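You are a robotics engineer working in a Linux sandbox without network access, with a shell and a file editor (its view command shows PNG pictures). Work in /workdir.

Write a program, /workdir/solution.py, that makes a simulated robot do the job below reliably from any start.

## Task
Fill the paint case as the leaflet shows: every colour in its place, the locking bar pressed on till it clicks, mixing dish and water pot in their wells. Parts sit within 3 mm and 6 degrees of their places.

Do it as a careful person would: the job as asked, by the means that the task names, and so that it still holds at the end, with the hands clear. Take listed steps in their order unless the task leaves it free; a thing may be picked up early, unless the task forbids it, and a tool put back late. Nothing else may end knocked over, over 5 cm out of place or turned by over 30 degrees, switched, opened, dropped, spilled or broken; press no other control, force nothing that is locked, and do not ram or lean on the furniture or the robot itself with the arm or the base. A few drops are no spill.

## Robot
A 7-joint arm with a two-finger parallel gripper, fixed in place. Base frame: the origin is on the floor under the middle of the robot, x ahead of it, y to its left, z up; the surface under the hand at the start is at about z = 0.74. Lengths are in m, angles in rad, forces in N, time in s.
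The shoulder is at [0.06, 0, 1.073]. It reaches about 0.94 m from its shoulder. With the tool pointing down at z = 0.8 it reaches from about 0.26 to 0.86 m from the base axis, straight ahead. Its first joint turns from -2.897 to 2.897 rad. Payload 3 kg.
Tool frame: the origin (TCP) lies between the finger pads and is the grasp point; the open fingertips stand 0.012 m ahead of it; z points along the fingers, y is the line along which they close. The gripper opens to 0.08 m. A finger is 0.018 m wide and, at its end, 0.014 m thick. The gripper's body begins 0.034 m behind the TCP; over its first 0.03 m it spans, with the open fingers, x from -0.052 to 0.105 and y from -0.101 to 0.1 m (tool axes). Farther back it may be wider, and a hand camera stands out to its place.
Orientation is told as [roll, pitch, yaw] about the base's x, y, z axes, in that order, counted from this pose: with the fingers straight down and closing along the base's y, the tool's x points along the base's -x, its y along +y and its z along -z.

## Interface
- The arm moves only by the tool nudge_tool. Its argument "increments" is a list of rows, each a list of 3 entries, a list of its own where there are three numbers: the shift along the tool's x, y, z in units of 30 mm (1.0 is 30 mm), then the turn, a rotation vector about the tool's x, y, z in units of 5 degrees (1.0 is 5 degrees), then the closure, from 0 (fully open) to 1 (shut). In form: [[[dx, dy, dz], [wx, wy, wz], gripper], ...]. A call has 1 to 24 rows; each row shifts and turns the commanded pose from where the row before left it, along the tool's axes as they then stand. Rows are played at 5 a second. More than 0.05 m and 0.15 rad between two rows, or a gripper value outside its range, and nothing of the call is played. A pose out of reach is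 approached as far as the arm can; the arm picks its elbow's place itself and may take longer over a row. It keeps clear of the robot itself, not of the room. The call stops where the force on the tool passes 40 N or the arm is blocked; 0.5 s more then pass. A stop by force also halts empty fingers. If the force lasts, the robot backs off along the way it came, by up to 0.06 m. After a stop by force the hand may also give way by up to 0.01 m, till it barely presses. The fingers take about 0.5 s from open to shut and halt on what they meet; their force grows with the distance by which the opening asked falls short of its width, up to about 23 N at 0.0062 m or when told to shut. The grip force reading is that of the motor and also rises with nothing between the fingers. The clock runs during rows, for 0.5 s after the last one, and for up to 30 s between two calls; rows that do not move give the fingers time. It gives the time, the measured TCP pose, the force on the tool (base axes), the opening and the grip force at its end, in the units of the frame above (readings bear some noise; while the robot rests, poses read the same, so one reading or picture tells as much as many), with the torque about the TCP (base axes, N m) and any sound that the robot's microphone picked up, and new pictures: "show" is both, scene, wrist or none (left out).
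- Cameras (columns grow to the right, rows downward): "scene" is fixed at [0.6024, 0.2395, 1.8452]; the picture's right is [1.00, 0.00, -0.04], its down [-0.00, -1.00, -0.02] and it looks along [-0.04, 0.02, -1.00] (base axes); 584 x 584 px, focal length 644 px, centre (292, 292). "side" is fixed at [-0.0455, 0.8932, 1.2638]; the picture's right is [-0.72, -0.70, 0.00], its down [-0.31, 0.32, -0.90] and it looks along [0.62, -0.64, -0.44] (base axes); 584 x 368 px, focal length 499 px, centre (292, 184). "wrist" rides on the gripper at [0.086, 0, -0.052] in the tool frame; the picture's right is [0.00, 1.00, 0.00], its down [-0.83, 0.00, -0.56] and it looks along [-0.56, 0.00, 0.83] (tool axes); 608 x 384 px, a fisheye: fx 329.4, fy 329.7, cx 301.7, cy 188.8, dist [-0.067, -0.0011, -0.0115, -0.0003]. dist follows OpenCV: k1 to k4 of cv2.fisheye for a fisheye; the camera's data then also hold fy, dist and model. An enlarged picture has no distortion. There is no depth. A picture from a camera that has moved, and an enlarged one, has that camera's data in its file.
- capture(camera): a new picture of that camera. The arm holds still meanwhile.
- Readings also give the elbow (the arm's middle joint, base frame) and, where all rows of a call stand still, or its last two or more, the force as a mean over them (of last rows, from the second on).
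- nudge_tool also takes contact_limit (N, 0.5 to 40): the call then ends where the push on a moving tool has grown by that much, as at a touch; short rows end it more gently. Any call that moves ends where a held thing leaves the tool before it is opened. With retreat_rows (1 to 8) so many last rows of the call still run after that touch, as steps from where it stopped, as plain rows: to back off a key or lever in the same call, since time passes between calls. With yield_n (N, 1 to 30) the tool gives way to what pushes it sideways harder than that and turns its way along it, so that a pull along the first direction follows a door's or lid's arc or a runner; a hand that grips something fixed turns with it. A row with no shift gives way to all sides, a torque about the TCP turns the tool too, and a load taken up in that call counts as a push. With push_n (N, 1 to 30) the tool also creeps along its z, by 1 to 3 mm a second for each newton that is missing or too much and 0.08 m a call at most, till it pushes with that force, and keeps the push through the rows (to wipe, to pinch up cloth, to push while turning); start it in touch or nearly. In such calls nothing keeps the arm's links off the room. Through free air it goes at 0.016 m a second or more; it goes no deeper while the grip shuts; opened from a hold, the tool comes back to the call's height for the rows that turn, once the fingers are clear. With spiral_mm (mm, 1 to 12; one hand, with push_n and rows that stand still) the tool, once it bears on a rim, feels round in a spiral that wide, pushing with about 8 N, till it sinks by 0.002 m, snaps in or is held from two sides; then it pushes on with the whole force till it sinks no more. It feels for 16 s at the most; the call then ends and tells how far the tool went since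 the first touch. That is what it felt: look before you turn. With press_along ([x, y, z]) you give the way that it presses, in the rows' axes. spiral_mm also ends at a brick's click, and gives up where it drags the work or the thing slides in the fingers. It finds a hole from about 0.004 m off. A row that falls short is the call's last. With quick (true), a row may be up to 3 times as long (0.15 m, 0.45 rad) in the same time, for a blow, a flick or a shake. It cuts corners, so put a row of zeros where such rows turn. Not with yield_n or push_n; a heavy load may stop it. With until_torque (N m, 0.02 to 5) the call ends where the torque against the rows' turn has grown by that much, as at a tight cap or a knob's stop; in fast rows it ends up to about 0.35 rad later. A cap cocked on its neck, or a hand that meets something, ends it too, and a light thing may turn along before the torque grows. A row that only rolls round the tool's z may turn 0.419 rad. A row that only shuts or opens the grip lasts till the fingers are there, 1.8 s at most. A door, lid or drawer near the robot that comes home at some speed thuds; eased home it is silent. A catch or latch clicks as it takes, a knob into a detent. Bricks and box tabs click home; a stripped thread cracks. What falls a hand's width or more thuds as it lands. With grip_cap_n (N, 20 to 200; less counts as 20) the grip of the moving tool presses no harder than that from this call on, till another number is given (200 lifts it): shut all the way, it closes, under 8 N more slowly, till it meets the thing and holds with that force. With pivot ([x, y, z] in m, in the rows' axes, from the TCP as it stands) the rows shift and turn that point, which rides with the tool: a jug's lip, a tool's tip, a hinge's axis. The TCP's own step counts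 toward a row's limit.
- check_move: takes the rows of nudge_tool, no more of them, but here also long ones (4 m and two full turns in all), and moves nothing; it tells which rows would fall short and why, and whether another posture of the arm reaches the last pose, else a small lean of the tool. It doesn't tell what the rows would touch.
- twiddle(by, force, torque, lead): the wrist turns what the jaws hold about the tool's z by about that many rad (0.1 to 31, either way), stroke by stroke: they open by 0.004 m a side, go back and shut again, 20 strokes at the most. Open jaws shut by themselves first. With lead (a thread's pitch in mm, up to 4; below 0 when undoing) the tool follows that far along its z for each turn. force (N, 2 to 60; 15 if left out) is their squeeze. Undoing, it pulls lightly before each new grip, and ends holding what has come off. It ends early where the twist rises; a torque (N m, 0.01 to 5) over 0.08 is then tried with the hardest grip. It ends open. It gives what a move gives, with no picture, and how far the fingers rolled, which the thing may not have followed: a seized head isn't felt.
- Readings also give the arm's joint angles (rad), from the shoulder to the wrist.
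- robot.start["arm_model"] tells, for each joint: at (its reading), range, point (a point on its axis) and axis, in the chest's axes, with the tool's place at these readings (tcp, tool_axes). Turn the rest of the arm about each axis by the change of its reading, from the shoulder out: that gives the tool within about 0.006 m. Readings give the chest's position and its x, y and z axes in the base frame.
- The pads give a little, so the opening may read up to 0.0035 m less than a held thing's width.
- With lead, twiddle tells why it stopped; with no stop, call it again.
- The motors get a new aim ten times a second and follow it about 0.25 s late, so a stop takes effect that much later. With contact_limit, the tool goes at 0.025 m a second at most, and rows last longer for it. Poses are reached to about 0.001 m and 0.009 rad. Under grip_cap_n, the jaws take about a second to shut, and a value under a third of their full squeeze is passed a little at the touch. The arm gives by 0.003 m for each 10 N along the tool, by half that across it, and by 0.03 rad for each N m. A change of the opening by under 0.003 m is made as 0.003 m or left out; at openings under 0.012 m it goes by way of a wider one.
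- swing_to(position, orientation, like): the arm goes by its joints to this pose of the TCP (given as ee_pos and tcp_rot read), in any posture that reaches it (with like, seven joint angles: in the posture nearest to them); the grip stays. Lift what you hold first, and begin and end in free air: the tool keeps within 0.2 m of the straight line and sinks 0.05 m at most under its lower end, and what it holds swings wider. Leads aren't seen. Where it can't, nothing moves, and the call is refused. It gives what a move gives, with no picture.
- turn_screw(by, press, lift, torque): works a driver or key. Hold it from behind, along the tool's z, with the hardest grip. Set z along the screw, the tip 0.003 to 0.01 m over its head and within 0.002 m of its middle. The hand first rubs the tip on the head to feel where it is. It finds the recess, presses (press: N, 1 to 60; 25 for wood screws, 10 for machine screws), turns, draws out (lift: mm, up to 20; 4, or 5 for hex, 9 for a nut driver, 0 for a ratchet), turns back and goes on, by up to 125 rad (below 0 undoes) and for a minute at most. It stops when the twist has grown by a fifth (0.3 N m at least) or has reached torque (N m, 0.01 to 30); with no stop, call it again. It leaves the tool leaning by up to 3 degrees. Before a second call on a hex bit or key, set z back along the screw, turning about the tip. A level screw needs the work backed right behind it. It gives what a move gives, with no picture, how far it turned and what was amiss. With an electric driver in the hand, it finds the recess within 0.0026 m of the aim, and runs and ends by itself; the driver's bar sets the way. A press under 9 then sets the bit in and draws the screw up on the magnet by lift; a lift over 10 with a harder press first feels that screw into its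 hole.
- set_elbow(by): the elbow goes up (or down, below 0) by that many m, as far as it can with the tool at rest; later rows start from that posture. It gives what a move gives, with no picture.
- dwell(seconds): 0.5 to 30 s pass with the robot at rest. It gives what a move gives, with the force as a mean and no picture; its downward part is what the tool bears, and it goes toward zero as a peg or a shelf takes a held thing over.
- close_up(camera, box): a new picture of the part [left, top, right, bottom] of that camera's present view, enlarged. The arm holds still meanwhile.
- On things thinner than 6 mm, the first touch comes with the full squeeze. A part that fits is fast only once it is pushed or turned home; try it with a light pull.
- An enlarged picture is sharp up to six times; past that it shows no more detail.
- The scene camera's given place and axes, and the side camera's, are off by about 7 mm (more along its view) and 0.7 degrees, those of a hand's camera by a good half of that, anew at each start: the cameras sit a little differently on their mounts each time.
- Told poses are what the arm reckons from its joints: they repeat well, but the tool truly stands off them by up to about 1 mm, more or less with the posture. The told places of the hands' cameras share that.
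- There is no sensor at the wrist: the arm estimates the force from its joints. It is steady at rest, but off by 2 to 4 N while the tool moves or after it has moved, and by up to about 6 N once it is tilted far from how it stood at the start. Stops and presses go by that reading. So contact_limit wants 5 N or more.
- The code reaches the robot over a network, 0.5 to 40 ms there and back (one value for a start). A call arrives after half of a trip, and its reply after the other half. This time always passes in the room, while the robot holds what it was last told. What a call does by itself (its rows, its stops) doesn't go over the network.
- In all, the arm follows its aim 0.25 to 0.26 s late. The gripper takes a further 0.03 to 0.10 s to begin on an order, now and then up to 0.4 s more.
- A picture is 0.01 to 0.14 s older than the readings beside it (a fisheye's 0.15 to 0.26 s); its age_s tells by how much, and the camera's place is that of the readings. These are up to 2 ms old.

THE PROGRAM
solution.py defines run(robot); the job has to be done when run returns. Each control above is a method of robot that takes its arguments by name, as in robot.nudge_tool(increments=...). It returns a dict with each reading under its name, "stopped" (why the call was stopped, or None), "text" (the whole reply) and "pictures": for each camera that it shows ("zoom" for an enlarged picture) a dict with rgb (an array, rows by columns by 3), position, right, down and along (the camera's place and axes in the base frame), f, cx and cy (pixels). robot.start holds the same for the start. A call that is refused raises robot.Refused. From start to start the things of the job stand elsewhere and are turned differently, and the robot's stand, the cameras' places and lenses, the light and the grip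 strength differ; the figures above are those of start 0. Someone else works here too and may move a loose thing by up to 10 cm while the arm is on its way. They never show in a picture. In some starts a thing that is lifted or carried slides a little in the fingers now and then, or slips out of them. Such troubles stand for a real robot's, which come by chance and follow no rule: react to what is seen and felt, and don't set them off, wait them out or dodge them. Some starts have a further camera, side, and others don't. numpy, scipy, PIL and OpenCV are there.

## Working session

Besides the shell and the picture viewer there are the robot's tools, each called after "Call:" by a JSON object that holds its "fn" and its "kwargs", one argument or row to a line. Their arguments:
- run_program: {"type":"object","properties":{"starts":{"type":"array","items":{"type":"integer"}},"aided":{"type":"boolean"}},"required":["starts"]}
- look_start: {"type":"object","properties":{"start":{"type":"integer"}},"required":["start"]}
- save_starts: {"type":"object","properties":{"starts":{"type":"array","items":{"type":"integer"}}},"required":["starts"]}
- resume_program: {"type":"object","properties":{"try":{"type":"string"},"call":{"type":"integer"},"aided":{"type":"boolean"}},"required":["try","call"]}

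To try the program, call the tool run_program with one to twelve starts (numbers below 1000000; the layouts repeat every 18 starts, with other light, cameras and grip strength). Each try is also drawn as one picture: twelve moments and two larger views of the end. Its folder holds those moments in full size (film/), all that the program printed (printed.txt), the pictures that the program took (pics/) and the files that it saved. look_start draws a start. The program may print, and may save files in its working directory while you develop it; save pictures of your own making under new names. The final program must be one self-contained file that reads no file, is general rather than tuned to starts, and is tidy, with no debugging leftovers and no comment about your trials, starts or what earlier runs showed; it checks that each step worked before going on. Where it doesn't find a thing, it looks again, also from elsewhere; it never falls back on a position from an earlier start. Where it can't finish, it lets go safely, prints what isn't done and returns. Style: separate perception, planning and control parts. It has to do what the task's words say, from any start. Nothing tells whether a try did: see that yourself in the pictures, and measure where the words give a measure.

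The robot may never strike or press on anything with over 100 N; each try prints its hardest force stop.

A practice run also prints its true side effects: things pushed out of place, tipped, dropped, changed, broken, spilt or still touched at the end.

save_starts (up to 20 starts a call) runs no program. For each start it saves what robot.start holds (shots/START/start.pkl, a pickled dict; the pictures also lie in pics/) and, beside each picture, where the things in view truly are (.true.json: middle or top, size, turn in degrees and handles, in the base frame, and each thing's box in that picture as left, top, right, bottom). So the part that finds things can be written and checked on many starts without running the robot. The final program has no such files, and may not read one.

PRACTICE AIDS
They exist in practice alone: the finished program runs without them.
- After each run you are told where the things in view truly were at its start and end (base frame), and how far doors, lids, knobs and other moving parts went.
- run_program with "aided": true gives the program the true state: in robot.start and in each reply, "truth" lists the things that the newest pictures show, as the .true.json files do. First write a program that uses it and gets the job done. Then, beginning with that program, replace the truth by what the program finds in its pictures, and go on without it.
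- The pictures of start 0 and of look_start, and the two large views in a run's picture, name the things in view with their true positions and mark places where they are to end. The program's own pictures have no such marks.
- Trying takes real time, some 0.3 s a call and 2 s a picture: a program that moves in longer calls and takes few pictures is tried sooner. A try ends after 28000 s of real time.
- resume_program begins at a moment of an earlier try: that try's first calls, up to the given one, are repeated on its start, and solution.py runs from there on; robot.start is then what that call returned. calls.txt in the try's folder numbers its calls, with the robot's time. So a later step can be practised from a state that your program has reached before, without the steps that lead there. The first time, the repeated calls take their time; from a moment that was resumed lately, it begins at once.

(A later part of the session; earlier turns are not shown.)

Call:
{"fn": "run_program", "kwargs": {
  "starts": [200,203,206,209,212,215],
  "aided": true
}}

```text
start 200: the program ran to its end; ended at 845 s after 691 calls; force stops 0; side effects: none; picture: runs/032_start200/film.png
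truly, at the start (base frame, m): paint case middle [0.663, 0.163, 0.755], turned -92.0 degrees; white paint pan middle [0.607, -0.032, 0.754], turned 126.0 degrees; yellow paint pan middle [0.539, 0.347, 0.754], turned -80.0 degrees; orange paint pan middle [0.562, -0.133, 0.754], turned 4.0 degrees; red paint pan middle [0.536, 0.45, 0.754], turned 119.0 degrees; pink paint pan middle [0.662, 0.438, 0.754], turned 84.0 degrees; purple paint pan middle [0.527, -0.084, 0.752], turned -43.0 degrees; blue paint pan middle [0.543, -0.031, 0.754], turned -174.0 degrees; teal paint pan middle [0.585, -0.211, 0.754], turned 113.0 degrees; green paint pan middle [0.715, 0.38, 0.754], turned -82.0 degrees; brown paint pan middle [0.626, -0.087, 0.754], turned 55.0 degrees; grey paint pan middle [0.715, 0.46, 0.754], turned -96.0 degrees; black paint pan middle [0.616, 0.367, 0.754], turned -120.0 degrees; mixing dish middle [0.745, -0.11, 0.754], turned -87.0 degrees; water pot middle [0.79, 0.41, 0.771], turned -90.0 degrees; locking bar middle [0.68, 0.535, 0.757], turned 0.0 degrees
truly, at the end (base frame, m): paint case middle [0.66, 0.159, 0.755], turned -90.0 degrees; white paint pan middle [0.65, 0.26, 0.754], turned -90.0 degrees; yellow paint pan middle [0.65, 0.219, 0.754], turned 90.0 degrees; orange paint pan middle [0.649, 0.179, 0.754], turned 90.0 degrees; red paint pan middle [0.649, 0.14, 0.754], turned 90.0 degrees; pink paint pan middle [0.649, 0.1, 0.754], turned 90.0 degrees; purple paint pan middle [0.648, 0.06, 0.754], turned -90.0 degrees; blue paint pan middle [0.599, 0.26, 0.754], turned -90.0 degrees; teal paint pan middle [0.6, 0.219, 0.754], turned 90.0 degrees; green paint pan middle [0.599, 0.179, 0.754], turned -90.0 degrees; brown paint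 pan middle [0.598, 0.139, 0.754], turned 90.0 degrees; grey paint pan middle [0.598, 0.099, 0.754], turned -90.0 degrees; black paint pan middle [0.599, 0.059, 0.754], turned -90.0 degrees; mixing dish middle [0.713, 0.204, 0.754], turned -90.0 degrees; water pot middle [0.713, 0.069, 0.771], turned -87.0 degrees; locking bar middle [0.624, 0.16, 0.773], turned -90.0 degrees
yellow pan: the arm did not arrive (DROPPED yellow pan)
purple pan: it is not in the fingers
green pan: the arm did not arrive (DROPPED green pan)
green pan: the arm did not arrive (DROPPED green pan)
grey pan: the arm did not arrive (DROPPED grey pan)
grey pan: it does not sit in its place
locking bar: the arm did not arrive (DROPPED locking bar)
The case is filled and the bar has clicked.

start 203: the program ran to its end; ended at 1577 s after 990 calls; force stops 0; side effects: none; picture: runs/032_start203/film.png
truly, at the start (base frame, m): paint case middle [0.522, 0.478, 0.755], turned -48.0 degrees; white paint pan middle [0.614, 0.301, 0.754], turned 49.0 degrees; yellow paint pan middle [0.31, 0.595, 0.754], turned 11.0 degrees; orange paint pan middle [0.615, 0.207, 0.753], turned 33.0 degrees; red paint pan middle [0.25, 0.611, 0.754], turned -60.0 degrees; pink paint pan middle [0.308, 0.675, 0.754], turned -51.0 degrees; purple paint pan middle [0.772, 0.276, 0.754], turned 137.0 degrees; blue paint pan middle [0.578, 0.255, 0.754], turned 38.0 degrees; teal paint pan middle [0.68, 0.231, 0.754], turned -85.0 degrees; green paint pan middle [0.414, 0.668, 0.754], turned -37.0 degrees; brown paint pan middle [0.786, 0.198, 0.754], turned -138.0 degrees; grey paint pan middle [0.378, 0.624, 0.754], turned -172.0 degrees; black paint pan middle [0.297, 0.532, 0.754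], turned -123.0 degrees; mixing dish middle [0.781, 0.343, 0.754], turned -42.0 degrees; water pot middle [0.445, 0.742, 0.771], turned -45.0 degrees; locking bar middle [0.279, 0.753, 0.757], turned 45.0 degrees
truly, at the end (base frame, m): paint case middle [0.522, 0.479, 0.755], turned -48.0 degrees; white paint pan middle [0.447, 0.545, 0.754], turned 132.0 degrees; yellow paint pan middle [0.473, 0.516, 0.754], turned -49.0 degrees; orange paint pan middle [0.5, 0.486, 0.754], turned -47.0 degrees; red paint pan middle [0.528, 0.456, 0.754], turned -48.0 degrees; pink paint pan middle [0.554, 0.427, 0.754], turned -48.0 degrees; purple paint pan middle [0.581, 0.397, 0.754], turned 132.0 degrees; blue paint pan middle [0.409, 0.512, 0.754], turned -48.0 degrees; teal paint pan middle [0.437, 0.482, 0.754], turned -47.0 degrees; green paint pan middle [0.464, 0.453, 0.754], turned -48.0 degrees; brown paint pan middle [0.491, 0.423, 0.754], turned -48.0 degrees; grey paint pan middle [0.518, 0.393, 0.754], turned 132.0 degrees; black paint pan middle [0.544, 0.363, 0.754], turned -48.0 degrees; mixing dish middle [0.455, 0.378, 0.748], turned -48.0 degrees; water pot middle [0.445, 0.742, 0.771], turned -45.0 degrees; locking bar middle [0.495, 0.454, 0.773], turned 132.0 degrees
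purple pan: set down on the table
brown pan: the arm did not arrive (DROPPED brown pan)
brown pan: set down on the table
brown pan: the arm did not arrive (out of reach)
brown pan: set down on the table
black pan: the arm did not arrive (DROPPED black pan)
locking bar: the arm did not arrive (DROPPED locking bar)
locking bar: the arm did not arrive (DROPPED locking bar)
mixing dish: the arm did not arrive (DROPPED mixing dish)
mixing dish: the arm did not arrive (DROPPED mixing dish)
mixing dish: the fingers have no room
mixing dish: it is not where it was
mixing dish: it is not where it was
mixing dish: it is not where it was
mixing dish: it is not where it was
mixing dish: it is not where it was
mixing dish: it is not where it was
mixing dish: it is not where it was
mixing dish: it is not where it was
mixing dish: the fingers have no room
mixing dish: it is not where it was
mixing dish: it is not where it was
mixing dish: it is not where it was
mixing dish: it is not where it was
mixing dish: it is not where it was
mixing dish: it is not where it was
mixing dish: it is not where it was
mixing dish: it is not where it was
Not done: mixing dish, water pot

start 206: the program ran to its end; ended at 1952 s after 1204 calls; force stops 0; side effects: none; picture: runs/032_start206/film.png
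truly, at the start (base frame, m): paint case middle [0.46, 0.559, 0.755], turned -45.0 degrees; white paint pan middle [0.561, 0.342, 0.754], turned 68.0 degrees; yellow paint pan middle [0.255, 0.651, 0.754], turned -76.0 degrees; orange paint pan middle [0.612, 0.395, 0.754], turned -167.0 degrees; red paint pan middle [0.187, 0.697, 0.754], turned -46.0 degrees; pink paint pan middle [0.237, 0.746, 0.754], turned -51.0 degrees; purple paint pan middle [0.682, 0.249, 0.754], turned -30.0 degrees; blue paint pan middle [0.52, 0.301, 0.753], turned 93.0 degrees; teal paint pan middle [0.668, 0.37, 0.754], turned -139.0 degrees; green paint pan middle [0.356, 0.69, 0.754], turned -133.0 degrees; brown paint pan middle [0.629, 0.325, 0.754], turned -54.0 degrees; grey paint pan middle [0.286, 0.795, 0.754], turned -51.0 degrees; black paint pan middle [0.293, 0.689, 0.754], turned -43.0 degrees; mixing dish middle [0.711, 0.414, 0.754], turned -42.0 degrees; water pot middle [0.375, 0.813, 0.771], turned -45.0 degrees; locking bar middle [0.209, 0.824, 0.757], turned 45.0 degrees
truly, at the end (base frame, m): 
yellow pan: it is not where it was
orange pan: the arm did not arrive (DROPPED orange pan)
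purple pan: the arm did not arrive (DROPPED purple pan)
brown pan: the arm did not arrive (DROPPED brown pan)
brown pan: set down on the table
water pot: set down on the table
brown pan: it is not in the fingers
brown pan: it is not in the fingers
brown pan: set down on the table
grey pan: set down on the table
grey pan: the arm did not arrive (DROPPED grey pan)
grey pan: it is not where it was
grey pan: the arm did not arrive (DROPPED locking bar)
grey pan: set down on the table
grey pan: it is not in the fingers
black pan: the arm did not arrive (DROPPED black pan)
black pan: set down on the table
black pan: the arm did not arrive (stopped in row 10: the held thing left the tool; the commanded pose is now the measured one)
black pan: it is not in the fingers
black pan: the fingers have no room
black pan: it is not in the fingers
black pan: the fingers have no room
black pan: it is not in the fingers
black pan: the fingers have no room
black pan: it is not where it was
black pan: it is not in the fingers
black pan: the fingers have no room
black pan: it is not where it was
black pan: it is not in the fingers
black pan: the fingers have no room
black pan: it is not in the fingers
black pan: the fingers have no room
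black pan: it is not in the fingers
black pan: it is not in the fingers
black pan: the fingers have no room
Not done: black pan, locking bar, mixing dish, water pot

start 209: the program ran to its end; ended at 880 s after 722 calls; force stops 0; side effects: none; picture: runs/032_start209/film.png
truly, at the start (base frame, m): paint case middle [0.62, 0.22, 0.755], turned -90.0 degrees; white paint pan middle [0.6, 0.042, 0.754], turned 9.0 degrees; yellow paint pan middle [0.495, 0.447, 0.754], turned -62.0 degrees; orange paint pan middle [0.515, -0.066, 0.754], turned 35.0 degrees; red paint pan middle [0.525, 0.51, 0.754], turned -91.0 degrees; pink paint pan middle [0.591, 0.494, 0.754], turned -165.0 degrees; purple paint pan middle [0.569, -0.112, 0.754], turned -5.0 degrees; blue paint pan middle [0.525, 0.01, 0.754], turned -98.0 degrees; teal paint pan middle [0.614, -0.168, 0.754], turned -129.0 degrees; green paint pan middle [0.665, 0.43, 0.754], turned -82.0 degrees; brown paint pan middle [0.618, -0.059, 0.754], turned 147.0 degrees; grey paint pan middle [0.665, 0.51, 0.754], turned -96.0 degrees; black paint pan middle [0.479, 0.398, 0.752], turned -179.0 degrees; mixing dish middle [0.695, -0.06, 0.754], turned -87.0 degrees; water pot middle [0.593, 0.417, 0.771], turned 139.0 degrees; locking bar middle [0.63, 0.585, 0.757], turned 0.0 degrees
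truly, at the end (base frame, m): paint case middle [0.62, 0.22, 0.755], turned -90.0 degrees; white paint pan middle [0.609, 0.32, 0.754], turned 90.0 degrees; yellow paint pan middle [0.609, 0.279, 0.754], turned -90.0 degrees; orange paint pan middle [0.609, 0.239, 0.754], turned 90.0 degrees; red paint pan middle [0.609, 0.2, 0.754], turned -90.0 degrees; pink paint pan middle [0.609, 0.16, 0.754], turned -90.0 degrees; purple paint pan middle [0.608, 0.119, 0.754], turned -90.0 degrees; blue paint pan middle [0.558, 0.32, 0.754], turned 90.0 degrees; teal paint pan middle [0.558, 0.28, 0.754], turned -90.0 degrees; green paint pan middle [0.559, 0.24, 0.754], turned -90.0 degrees; brown paint pan middle [0.559, 0.199, 0.754], turned -90.0 degrees; grey paint pan middle [0.559, 0.159, 0.754], turned -90.0 degrees; black paint pan middle [0.558, 0.119, 0.754], turned -90.0 degrees; mixing dish middle [0.673, 0.265, 0.754], turned -90.0 degrees; water pot middle [0.672, 0.131, 0.771], turned -129.0 degrees; locking bar middle [0.584, 0.22, 0.773], turned -90.0 degrees
pink pan: set down on the table
green pan: set down on the table
green pan: it is not where it was
grey pan: set down on the table
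black pan: the arm did not arrive (DROPPED black pan)
locking bar: the arm did not arrive (DROPPED locking bar)
mixing dish: the arm did not arrive (DROPPED mixing dish)
water pot: the arm did not arrive (DROPPED water pot)
The case is filled and the bar has clicked.

start 212: the program ran to its end; ended at 1035 s after 809 calls; force stops 0; side effects: none; picture: runs/032_start212/film.png
truly, at the start (base frame, m): paint case middle [0.663, 0.124, 0.755], turned -88.0 degrees; white paint pan middle [0.642, -0.091, 0.754], turned -92.0 degrees; yellow paint pan middle [0.529, 0.402, 0.753], turned -101.0 degrees; orange paint pan middle [0.536, -0.144, 0.754], turned -18.0 degrees; red paint pan middle [0.572, 0.328, 0.754], turned -156.0 degrees; pink paint pan middle [0.64, 0.447, 0.754], turned -171.0 degrees; purple paint pan middle [0.57, -0.23, 0.754], turned -96.0 degrees; blue paint pan middle [0.572, -0.09, 0.754], turned -98.0 degrees; teal paint pan middle [0.679, -0.234, 0.754], turned -114.0 degrees; green paint pan middle [0.714, 0.336, 0.754], turned -83.0 degrees; brown paint pan middle [0.63, -0.158, 0.754], turned 143.0 degrees; grey paint pan middle [0.596, 0.4, 0.754], turned 2.0 degrees; black paint pan middle [0.653, 0.316, 0.754], turned 46.0 degrees; mixing dish middle [0.741, -0.162, 0.754], turned -88.0 degrees; water pot middle [0.672, 0.393, 0.771], turned 92.0 degrees; locking bar middle [0.679, 0.491, 0.757], turned 0.0 degrees
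truly, at the end (base frame, m): paint case middle [0.663, 0.124, 0.755], turned -88.0 degrees; white paint pan middle [0.648, 0.224, 0.754], turned -88.0 degrees; yellow paint pan middle [0.649, 0.183, 0.754], turned -88.0 degrees; orange paint pan middle [0.651, 0.144, 0.754], turned -87.0 degrees; red paint pan middle [0.652, 0.103, 0.754], turned -88.0 degrees; pink paint pan middle [0.654, 0.063, 0.754], turned -88.0 degrees; purple paint pan middle [0.656, 0.024, 0.754], turned -87.0 degrees; blue paint pan middle [0.598, 0.221, 0.754], turned -88.0 degrees; teal paint pan middle [0.6, 0.181, 0.754], turned -87.0 degrees; green paint pan middle [0.602, 0.141, 0.754], turned -88.0 degrees; brown paint pan middle [0.603, 0.102, 0.754], turned 92.0 degrees; grey paint pan middle [0.604, 0.062, 0.754], turned -88.0 degrees; black paint pan middle [0.605, 0.021, 0.754], turned 92.0 degrees; mixing dish middle [0.714, 0.171, 0.754], turned -88.0 degrees; water pot middle [0.719, 0.037, 0.771], turned 86.0 degrees; locking bar middle [0.627, 0.123, 0.773], turned -88.0 degrees
white pan: it is not in the fingers
yellow pan: the arm did not arrive (stopped in row 5: the held thing left the tool; the commanded pose is now the measured one)
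pink pan: set down on the table
pink pan: the arm did not arrive (DROPPED pink pan)
purple pan: the arm did not arrive (DROPPED purple pan)
blue pan: the arm did not arrive (DROPPED blue pan)
blue pan: set down on the table
blue pan: set down on the table
blue pan: the arm did not arrive (DROPPED blue pan)
blue pan: set down on the table
green pan: the arm did not arrive (DROPPED green pan)
mixing dish: the arm did not arrive (DROPPED mixing dish)
The case is filled and the bar has clicked.

start 215: the program ran to its end; ended at 745 s after 615 calls; force stops 0; side effects: none; picture: runs/032_start215/film.png
truly, at the start (base frame, m): paint case middle [0.657, 0.124, 0.755], turned -93.0 degrees; white paint pan middle [0.645, -0.056, 0.754], turned -25.0 degrees; yellow paint pan middle [0.573, 0.333, 0.754], turned -92.0 degrees; orange paint pan middle [0.575, -0.16, 0.754], turned -99.0 degrees; red paint pan middle [0.595, 0.431, 0.754], turned -10.0 degrees; pink paint pan middle [0.641, 0.414, 0.754], turned -95.0 degrees; purple paint pan middle [0.575, -0.23, 0.754], turned -96.0 degrees; blue paint pan middle [0.677, -0.236, 0.754], turned -158.0 degrees; teal paint pan middle [0.639, -0.18, 0.754], turned -5.0 degrees; green paint pan middle [0.713, 0.335, 0.754], turned -82.0 degrees; brown paint pan middle [0.622, -0.122, 0.754], turned -113.0 degrees; grey paint pan middle [0.711, 0.415, 0.754], turned -95.0 degrees; black paint pan middle [0.643, 0.334, 0.754], turned -87.0 degrees; mixing dish middle [0.745, -0.16, 0.754], turned -87.0 degrees; water pot middle [0.787, 0.366, 0.771], turned -89.0 degrees; locking bar middle [0.675, 0.489, 0.757], turned 1.0 degrees
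truly, at the end (base frame, m): paint case middle [0.717, 0.134, 0.755], turned -97.0 degrees; white paint pan middle [0.718, 0.235, 0.754], turned 83.0 degrees; yellow paint pan middle [0.713, 0.194, 0.754], turned -97.0 degrees; orange paint pan middle [0.708, 0.156, 0.754], turned -97.0 degrees; red paint pan middle [0.704, 0.116, 0.754], turned -97.0 degrees; pink paint pan middle [0.698, 0.076, 0.754], turned -97.0 degrees; purple paint pan middle [0.693, 0.036, 0.754], turned -97.0 degrees; blue paint pan middle [0.668, 0.24, 0.754], turned -97.0 degrees; teal paint pan middle [0.663, 0.201, 0.754], turned 83.0 degrees; green paint pan middle [0.659, 0.161, 0.754], turned 83.0 degrees; brown paint pan middle [0.654, 0.121, 0.754], turned -97.0 degrees; grey paint pan middle [0.649, 0.082, 0.754], turned -97.0 degrees; black paint pan middle [0.644, 0.042, 0.754], turned -97.0 degrees; mixing dish middle [0.774, 0.172, 0.754], turned -97.0 degrees; water pot middle [0.757, 0.038, 0.771], turned -84.0 degrees; locking bar middle [0.681, 0.138, 0.773], turned 83.0 degrees
white pan: the views of the case do not agree
blue pan: the arm did not arrive (DROPPED blue pan)
locking bar: the arm did not arrive (DROPPED locking bar)
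water pot: the arm did not arrive (DROPPED water pot)
The case is filled and the bar has clicked.
```

```bash
cd /workdir && grep -v "  go\|elbow" runs/032_start203/log.txt | awk '/== mixing dish/{p=1} p' | cut -c1-170 | sed -n 1,75p
```

```text
== mixing dish 984.8 []
  pic 198
    TRUE [319.4  48.5  -0.5] 6 0 [0.746, 0.763]
look [-0.7 0.0 -0.0 | -0.0 0.0 0.0] 0.9071 4.436e-06
  pic 199
    TRUE [319.4  48.5  -0.5] 6 0 [0.746, 0.763]
look [-0.9 0.6 -0.0 | 0.0 -0.0 0.0] 0.818 4.353e-06
took [-0.2 -0.1 0.1 | -0.1 0.0 -0.5] 0.05 [138.  14.   0.] True
  pic 200
    TRUE [320.   49.2  31.5] 6 0 [0.777, 0.795]
hold [0.8 0.5 -0.8 | 0.1 -0.1 -0.4] 0.9628 0.05
SHORT clock: 1006.3
ee_pos: [0.5745, 0.5228, 0.8043]
tcp_rot: [-0.002, 0.237, 2.332]
wrist_force: [-0.1, -1.1, -0.2]
mean force: [0.07, -1.28, -0.38]
moment: [0.05, -0.18, 0.1]
gripper_width: 0.0
gripper_force: 21.8
joint angles: [0.698, 0.946, 0.194, 1.326, -0.49, 0.949, -1.216]
joints allow a turn about the tool's z of: [3.84, -2.618]
chest position: [0.0001, -0.0001, 1.0732]
chest axes: [[1.0, 0.0, 0.0], [0.0, 1.0, 0.0], [0.0, 0.0, 1.0]]
>> mixing dish: the arm did not arrive (DROPPED mixing dish)
== mixing dish 1017 []
  pic 205
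    TRUE [142.5  58.3   2.5] -12 14 [0.739, 0.774]
  pic 206
    TRUE [142.5  58.3   2.5] -12 14 [0.739, 0.774]
look [-1.6 4.6 6.8 | 2.7 0.5 -0.1] 0.9431 13.78
  pic 207
    TRUE [142.5  58.3   2.5] -12 14 [0.739, 0.774]
look [0.6 0.0 -0.1 | -0.4 -0.6 0.0] 0.9442 13.26
  pic 208
    TRUE [142.5  58.3   2.5] -12 14 [0.739, 0.774]
look [-0.5 -0.1 -0.1 | 0.3 0.1 0.1] 0.9837 13.53
took [0.4 -0.1 -0.8 | -0.0 -0.1 -0.1] 0.0508 [119.6  -0.    0. ] False
  pic 209
    TRUE [142.5  58.3  34.5] -12 14 [0.772, 0.806]
hold [0.0 0.8 -0.9 | 1.2 -0.3 0.4] 0.6784 0.0508
SHORT clock: 1065.9
ee_pos: [0.4057, 0.3698, 0.8172]
tcp_rot: [-0.017, -0.042, 2.306]
wrist_force: [0.3, -0.7, 0.4]
mean force: [0.12, -0.62, 0.41]
moment: [0.01, 0.03, 0.09]
gripper_width: 0.0
gripper_force: 21.2
joint angles: [0.597, 0.356, 0.199, 2.382, -0.075, 0.389, -1.454]
joints allow a turn about the tool's z of: [4.363, -2.793]
chest position: [0.0001, -0.0001, 1.0732]
chest axes: [[1.0, 0.0, 0.0], [0.0, 1.0, 0.0], [0.0, 0.0, 1.0]]
>> mixing dish: the arm did not arrive (DROPPED mixing dish)
== mixing dish 1074 []
  pic 214
    TRUE [  75.2 -170.4   -6.5] 0 0 [0.74, 0.757]
  pic 215
    TRUE [  75.2 -170.4   -6.5] 0 0 [0.74, 0.757]
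look [0.1 -0.0 -0.0 | 0.0 0.0 0.1] 0.7775 0
>> mixing dish: the fingers have no room
== mixing dish 1107 []
  pic 220
    TRUE [  75.2 -170.4   -6.5] 0 0 [0.74, 0.757]
  pic 221
    TRUE [  75.2 -170.4   -6.5] 0 0 [0.74, 0.757]
look [-18.4 -0.1 -0.0 | -0.0 -0.0 -0.2] 0.4807 1.909e-06
>> mixing dish: it is not where it was
== mixing dish 1136 []
  pic 226
    TRUE [  75.2 -170.4   -6.5] 0 0 [0.74, 0.757]
  pic 227
    TRUE [  75.2 -170.4   -6.5] 0 0 [0.74, 0.757]
look [-20.8 0.3 -0.0 | 0.0 -0.0 -0.2] 0.4882 1.207e-06
>> mixing dish: it is not where it was
== mixing dish 1163 []
```

```bash
cd /workdir && python dev/rp.py 032_start203 400 212o 214o 215o 218o 220o 221o
```

```text
(no output)
```

View /workdir/v/a.png

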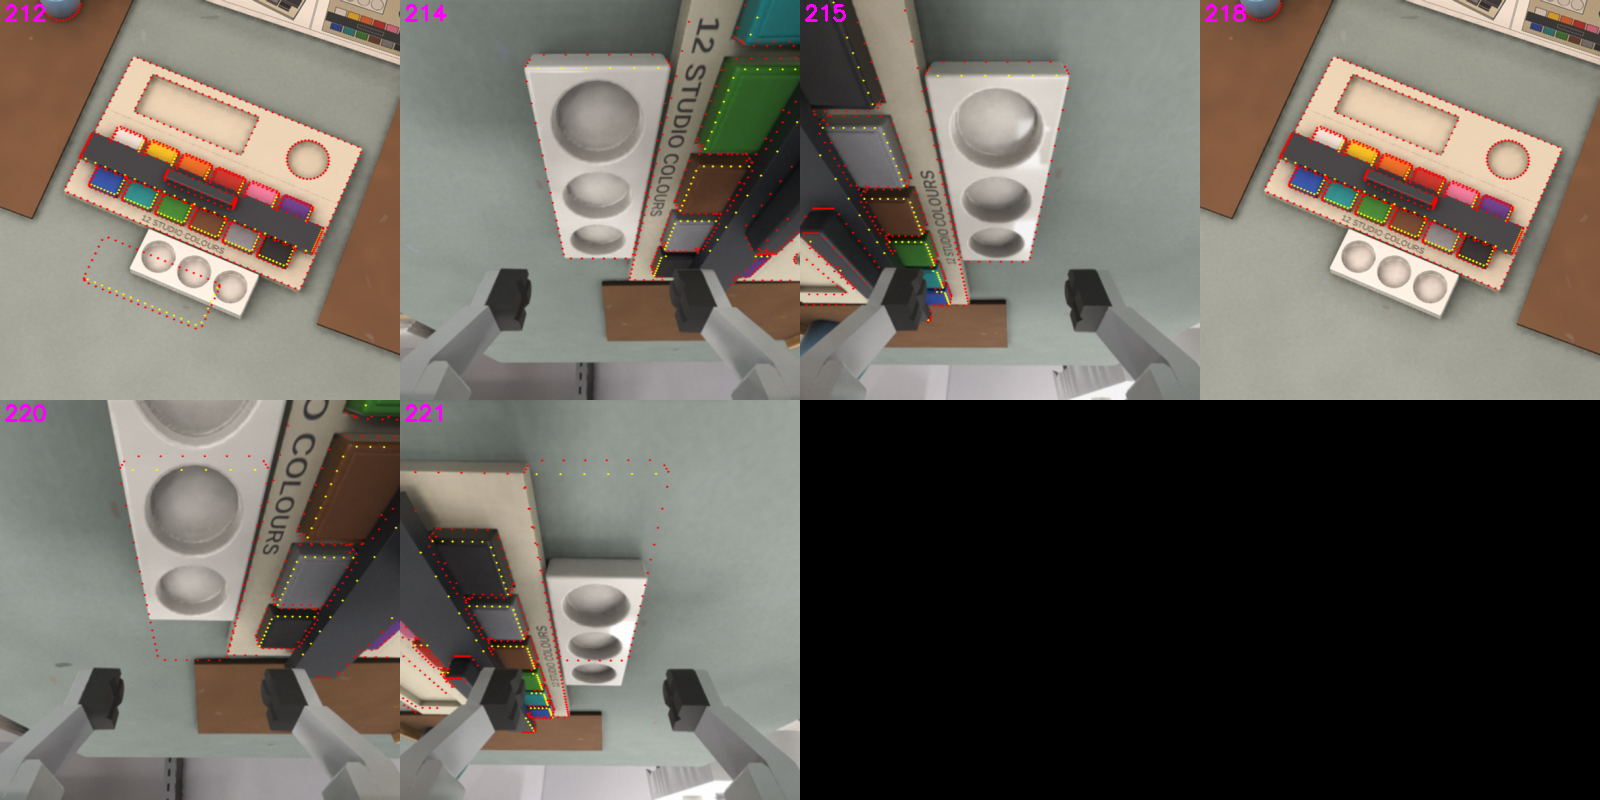

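```bash
cd /workdir && grep -v "  go\|elbow\|^ee_pos\|^tcp_rot\|force\|^moment\|^gripper\|^joint\|^chest\|^rim" runs/032_start206/log.txt | awk '/== black pan/{p=1} p' | cut -c1-150 | sed -n 28,120p
```

```text
  pic 259
    TRUE [-152.3   24.2   44. ] 12 90 [0.785, 0.811]
look [-3.7 4.0 0.0 | 0.0 -0.0 23.9] 0.8069 0
  pic 260
    TRUE [-152.3   24.2   44. ] 12 90 [0.785, 0.811]
look [2.3 -2.7 4.5 | -1.4 -0.6 0.9] 0.7497 178.5
took [0.7 -0.6 0.2 | -0.2 -0.2 -0.3] 0.0315 [-31.2 -28.    0. ] False
  pic 261
    TRUE [-152.3   24.2   44. ] 12 90 [0.785, 0.811]
hold [8.2 -1.7 -6.3 | -0.9 4.5 0.7] 0.6831 0.0316
SHORT clock: 1416.9
stopped in row 10: the held thing left the tool; the commanded pose is now the measured one
>> black pan: the arm did not arrive (stopped in row 10: the held thing left the tool; the commanded pose is now the measured one)
== black pan 1427 []
  pic 266
    TRUE [-152.3   24.2   44. ] 12 90 [0.785, 0.811]
  pic 267
    TRUE [-152.3   24.2   44. ] 12 90 [0.785, 0.811]
look [-13.6 4.2 8.5 | -112.7 -98.0 32.5] 0.7215 46.69
  pic 268
    TRUE [-152.3   24.2   44. ] 12 90 [0.785, 0.811]
look [7.3 1.0 2.0 | 86.0 82.2 -58.2] 0.8489 63.89
  pic 269
    TRUE [-152.3   24.2   44. ] 12 90 [0.785, 0.811]
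look [-2.2 4.9 6.2 | -89.3 -87.1 54.0] 0.6594 52.7
took [-0.6 0.1 -0.4 | -0.2 -0.1 0.3] 0 [45.1 -7.   0. ] False
>> black pan: it is not in the fingers
== black pan 1498 []
>> black pan: the fingers have no room
== black pan 1504 []
  pic 278
    TRUE [-152.3   24.2   44. ] 12 90 [0.785, 0.811]
  pic 279
    TRUE [-152.3   24.2   44. ] 12 90 [0.785, 0.811]
look [4.6 0.9 -3.8 | 0.6 36.4 -1.7] 0.7024 133.4
  pic 280
    TRUE [-152.3   24.2   44. ] 12 90 [0.785, 0.811]
look [0.7 0.9 -12.4 | 53.7 -103.6 -44.5] 0.7093 22.24
  pic 281
    TRUE [-152.3   24.2   44. ] 12 90 [0.785, 0.811]
look [-2.4 2.9 14.4 | -158.4 2.5 8.5] 0.7317 1.207e-06
took [0.1 -0.6 -1.0 | -0.1 0.1 0.1] 0 [-10.8   0.   -0. ] True
>> black pan: it is not in the fingers
== black pan 1578 []
>> black pan: the fingers have no room
== black pan 1585 []
  pic 290
    TRUE [-152.3   24.2   44. ] 12 90 [0.785, 0.811]
look [-9.9 4.7 12.9 | -4.3 -1.6 -88.5] 0.7718 10.86
  pic 291
    TRUE [-152.3   24.2   44. ] 12 90 [0.785, 0.811]
look [-0.3 -5.4 8.3 | 147.0 1.2 -3.9] 0.5855 22.24
took [-0.1 0.0 -0.0 | 0.1 -0.1 -0.0] 0 [78. -0.  0.] False
>> black pan: it is not in the fingers
== black pan 1625 []
>> black pan: the fingers have no room
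== black pan 1632 []
  pic 300
    TRUE [-152.3   24.2   44. ] 12 90 [0.785, 0.811]
  pic 301
    TRUE [-152.3   24.2   44. ] 12 90 [0.785, 0.811]
look [-2.0 -7.0 4.7 | -104.7 -1.0 0.9] 0.5096 8.538e-07
>> black pan: it is not where it was
== black pan 1658 []
  pic 306
    TRUE [-152.3   24.2   44. ] 12 90 [0.785, 0.811]
look [-3.4 4.0 -2.6 | -13.6 5.8 -89.4] 0.6684 1.207e-06
  pic 307
    TRUE [-152.3   24.2   44. ] 12 90 [0.785, 0.811]
look [2.1 7.8 -12.9 | -134.1 23.6 -71.6] 0.7161 60.91
took [0.1 -0.7 0.3 | 0.1 -0.1 -0.0] 0 [ 61.8   7.  -22. ] False
>> black pan: it is not in the fingers
== black pan 1721 ['black pan']
>> black pan: the fingers have no room
== black pan 1737 []
  pic 320
    TRUE [-152.3   24.2   44. ] 12 90 [0.785, 0.811]
look [-9.4 5.3 19.0 | 17.7 25.3 87.4] 0.7581 15.08
  pic 321
    TRUE [-152.3   24.2   44. ] 12 90 [0.785, 0.811]
look [0.3 -4.1 -2.6 | -38.0 -0.0 -0.0] 0.5266 157.1
>> black pan: it is not where it was
== black pan 1764 ['black pan']
  pic 330
    TRUE [-152.3   24.2   44. ] 12 90 [0.785, 0.811]
look [-6.0 4.7 7.1 | 25.3 33.7 85.2] 0.732 24.82
  pic 331
    TRUE [-152.3   24.2   44. ] 12 90 [0.785, 0.811]
look [0.5 0.6 -6.0 | 4.0 75.1 162.5] 0.6602 24.93
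took [-0.3 -0.0 -0.3 | 0.1 -0.0 -0.4] 0 [77.2 -0.   0. ] False
>> black pan: it is not in the fingers
== black pan 1804 ['black pan']
>> black pan: the fingers have no room
```

```bash
cd /workdir && python dev/rp.py 032_start206 400 255 259o 261o 264 266 267o 268o 269o 278 279 290 291
```

```text
(no output)
```

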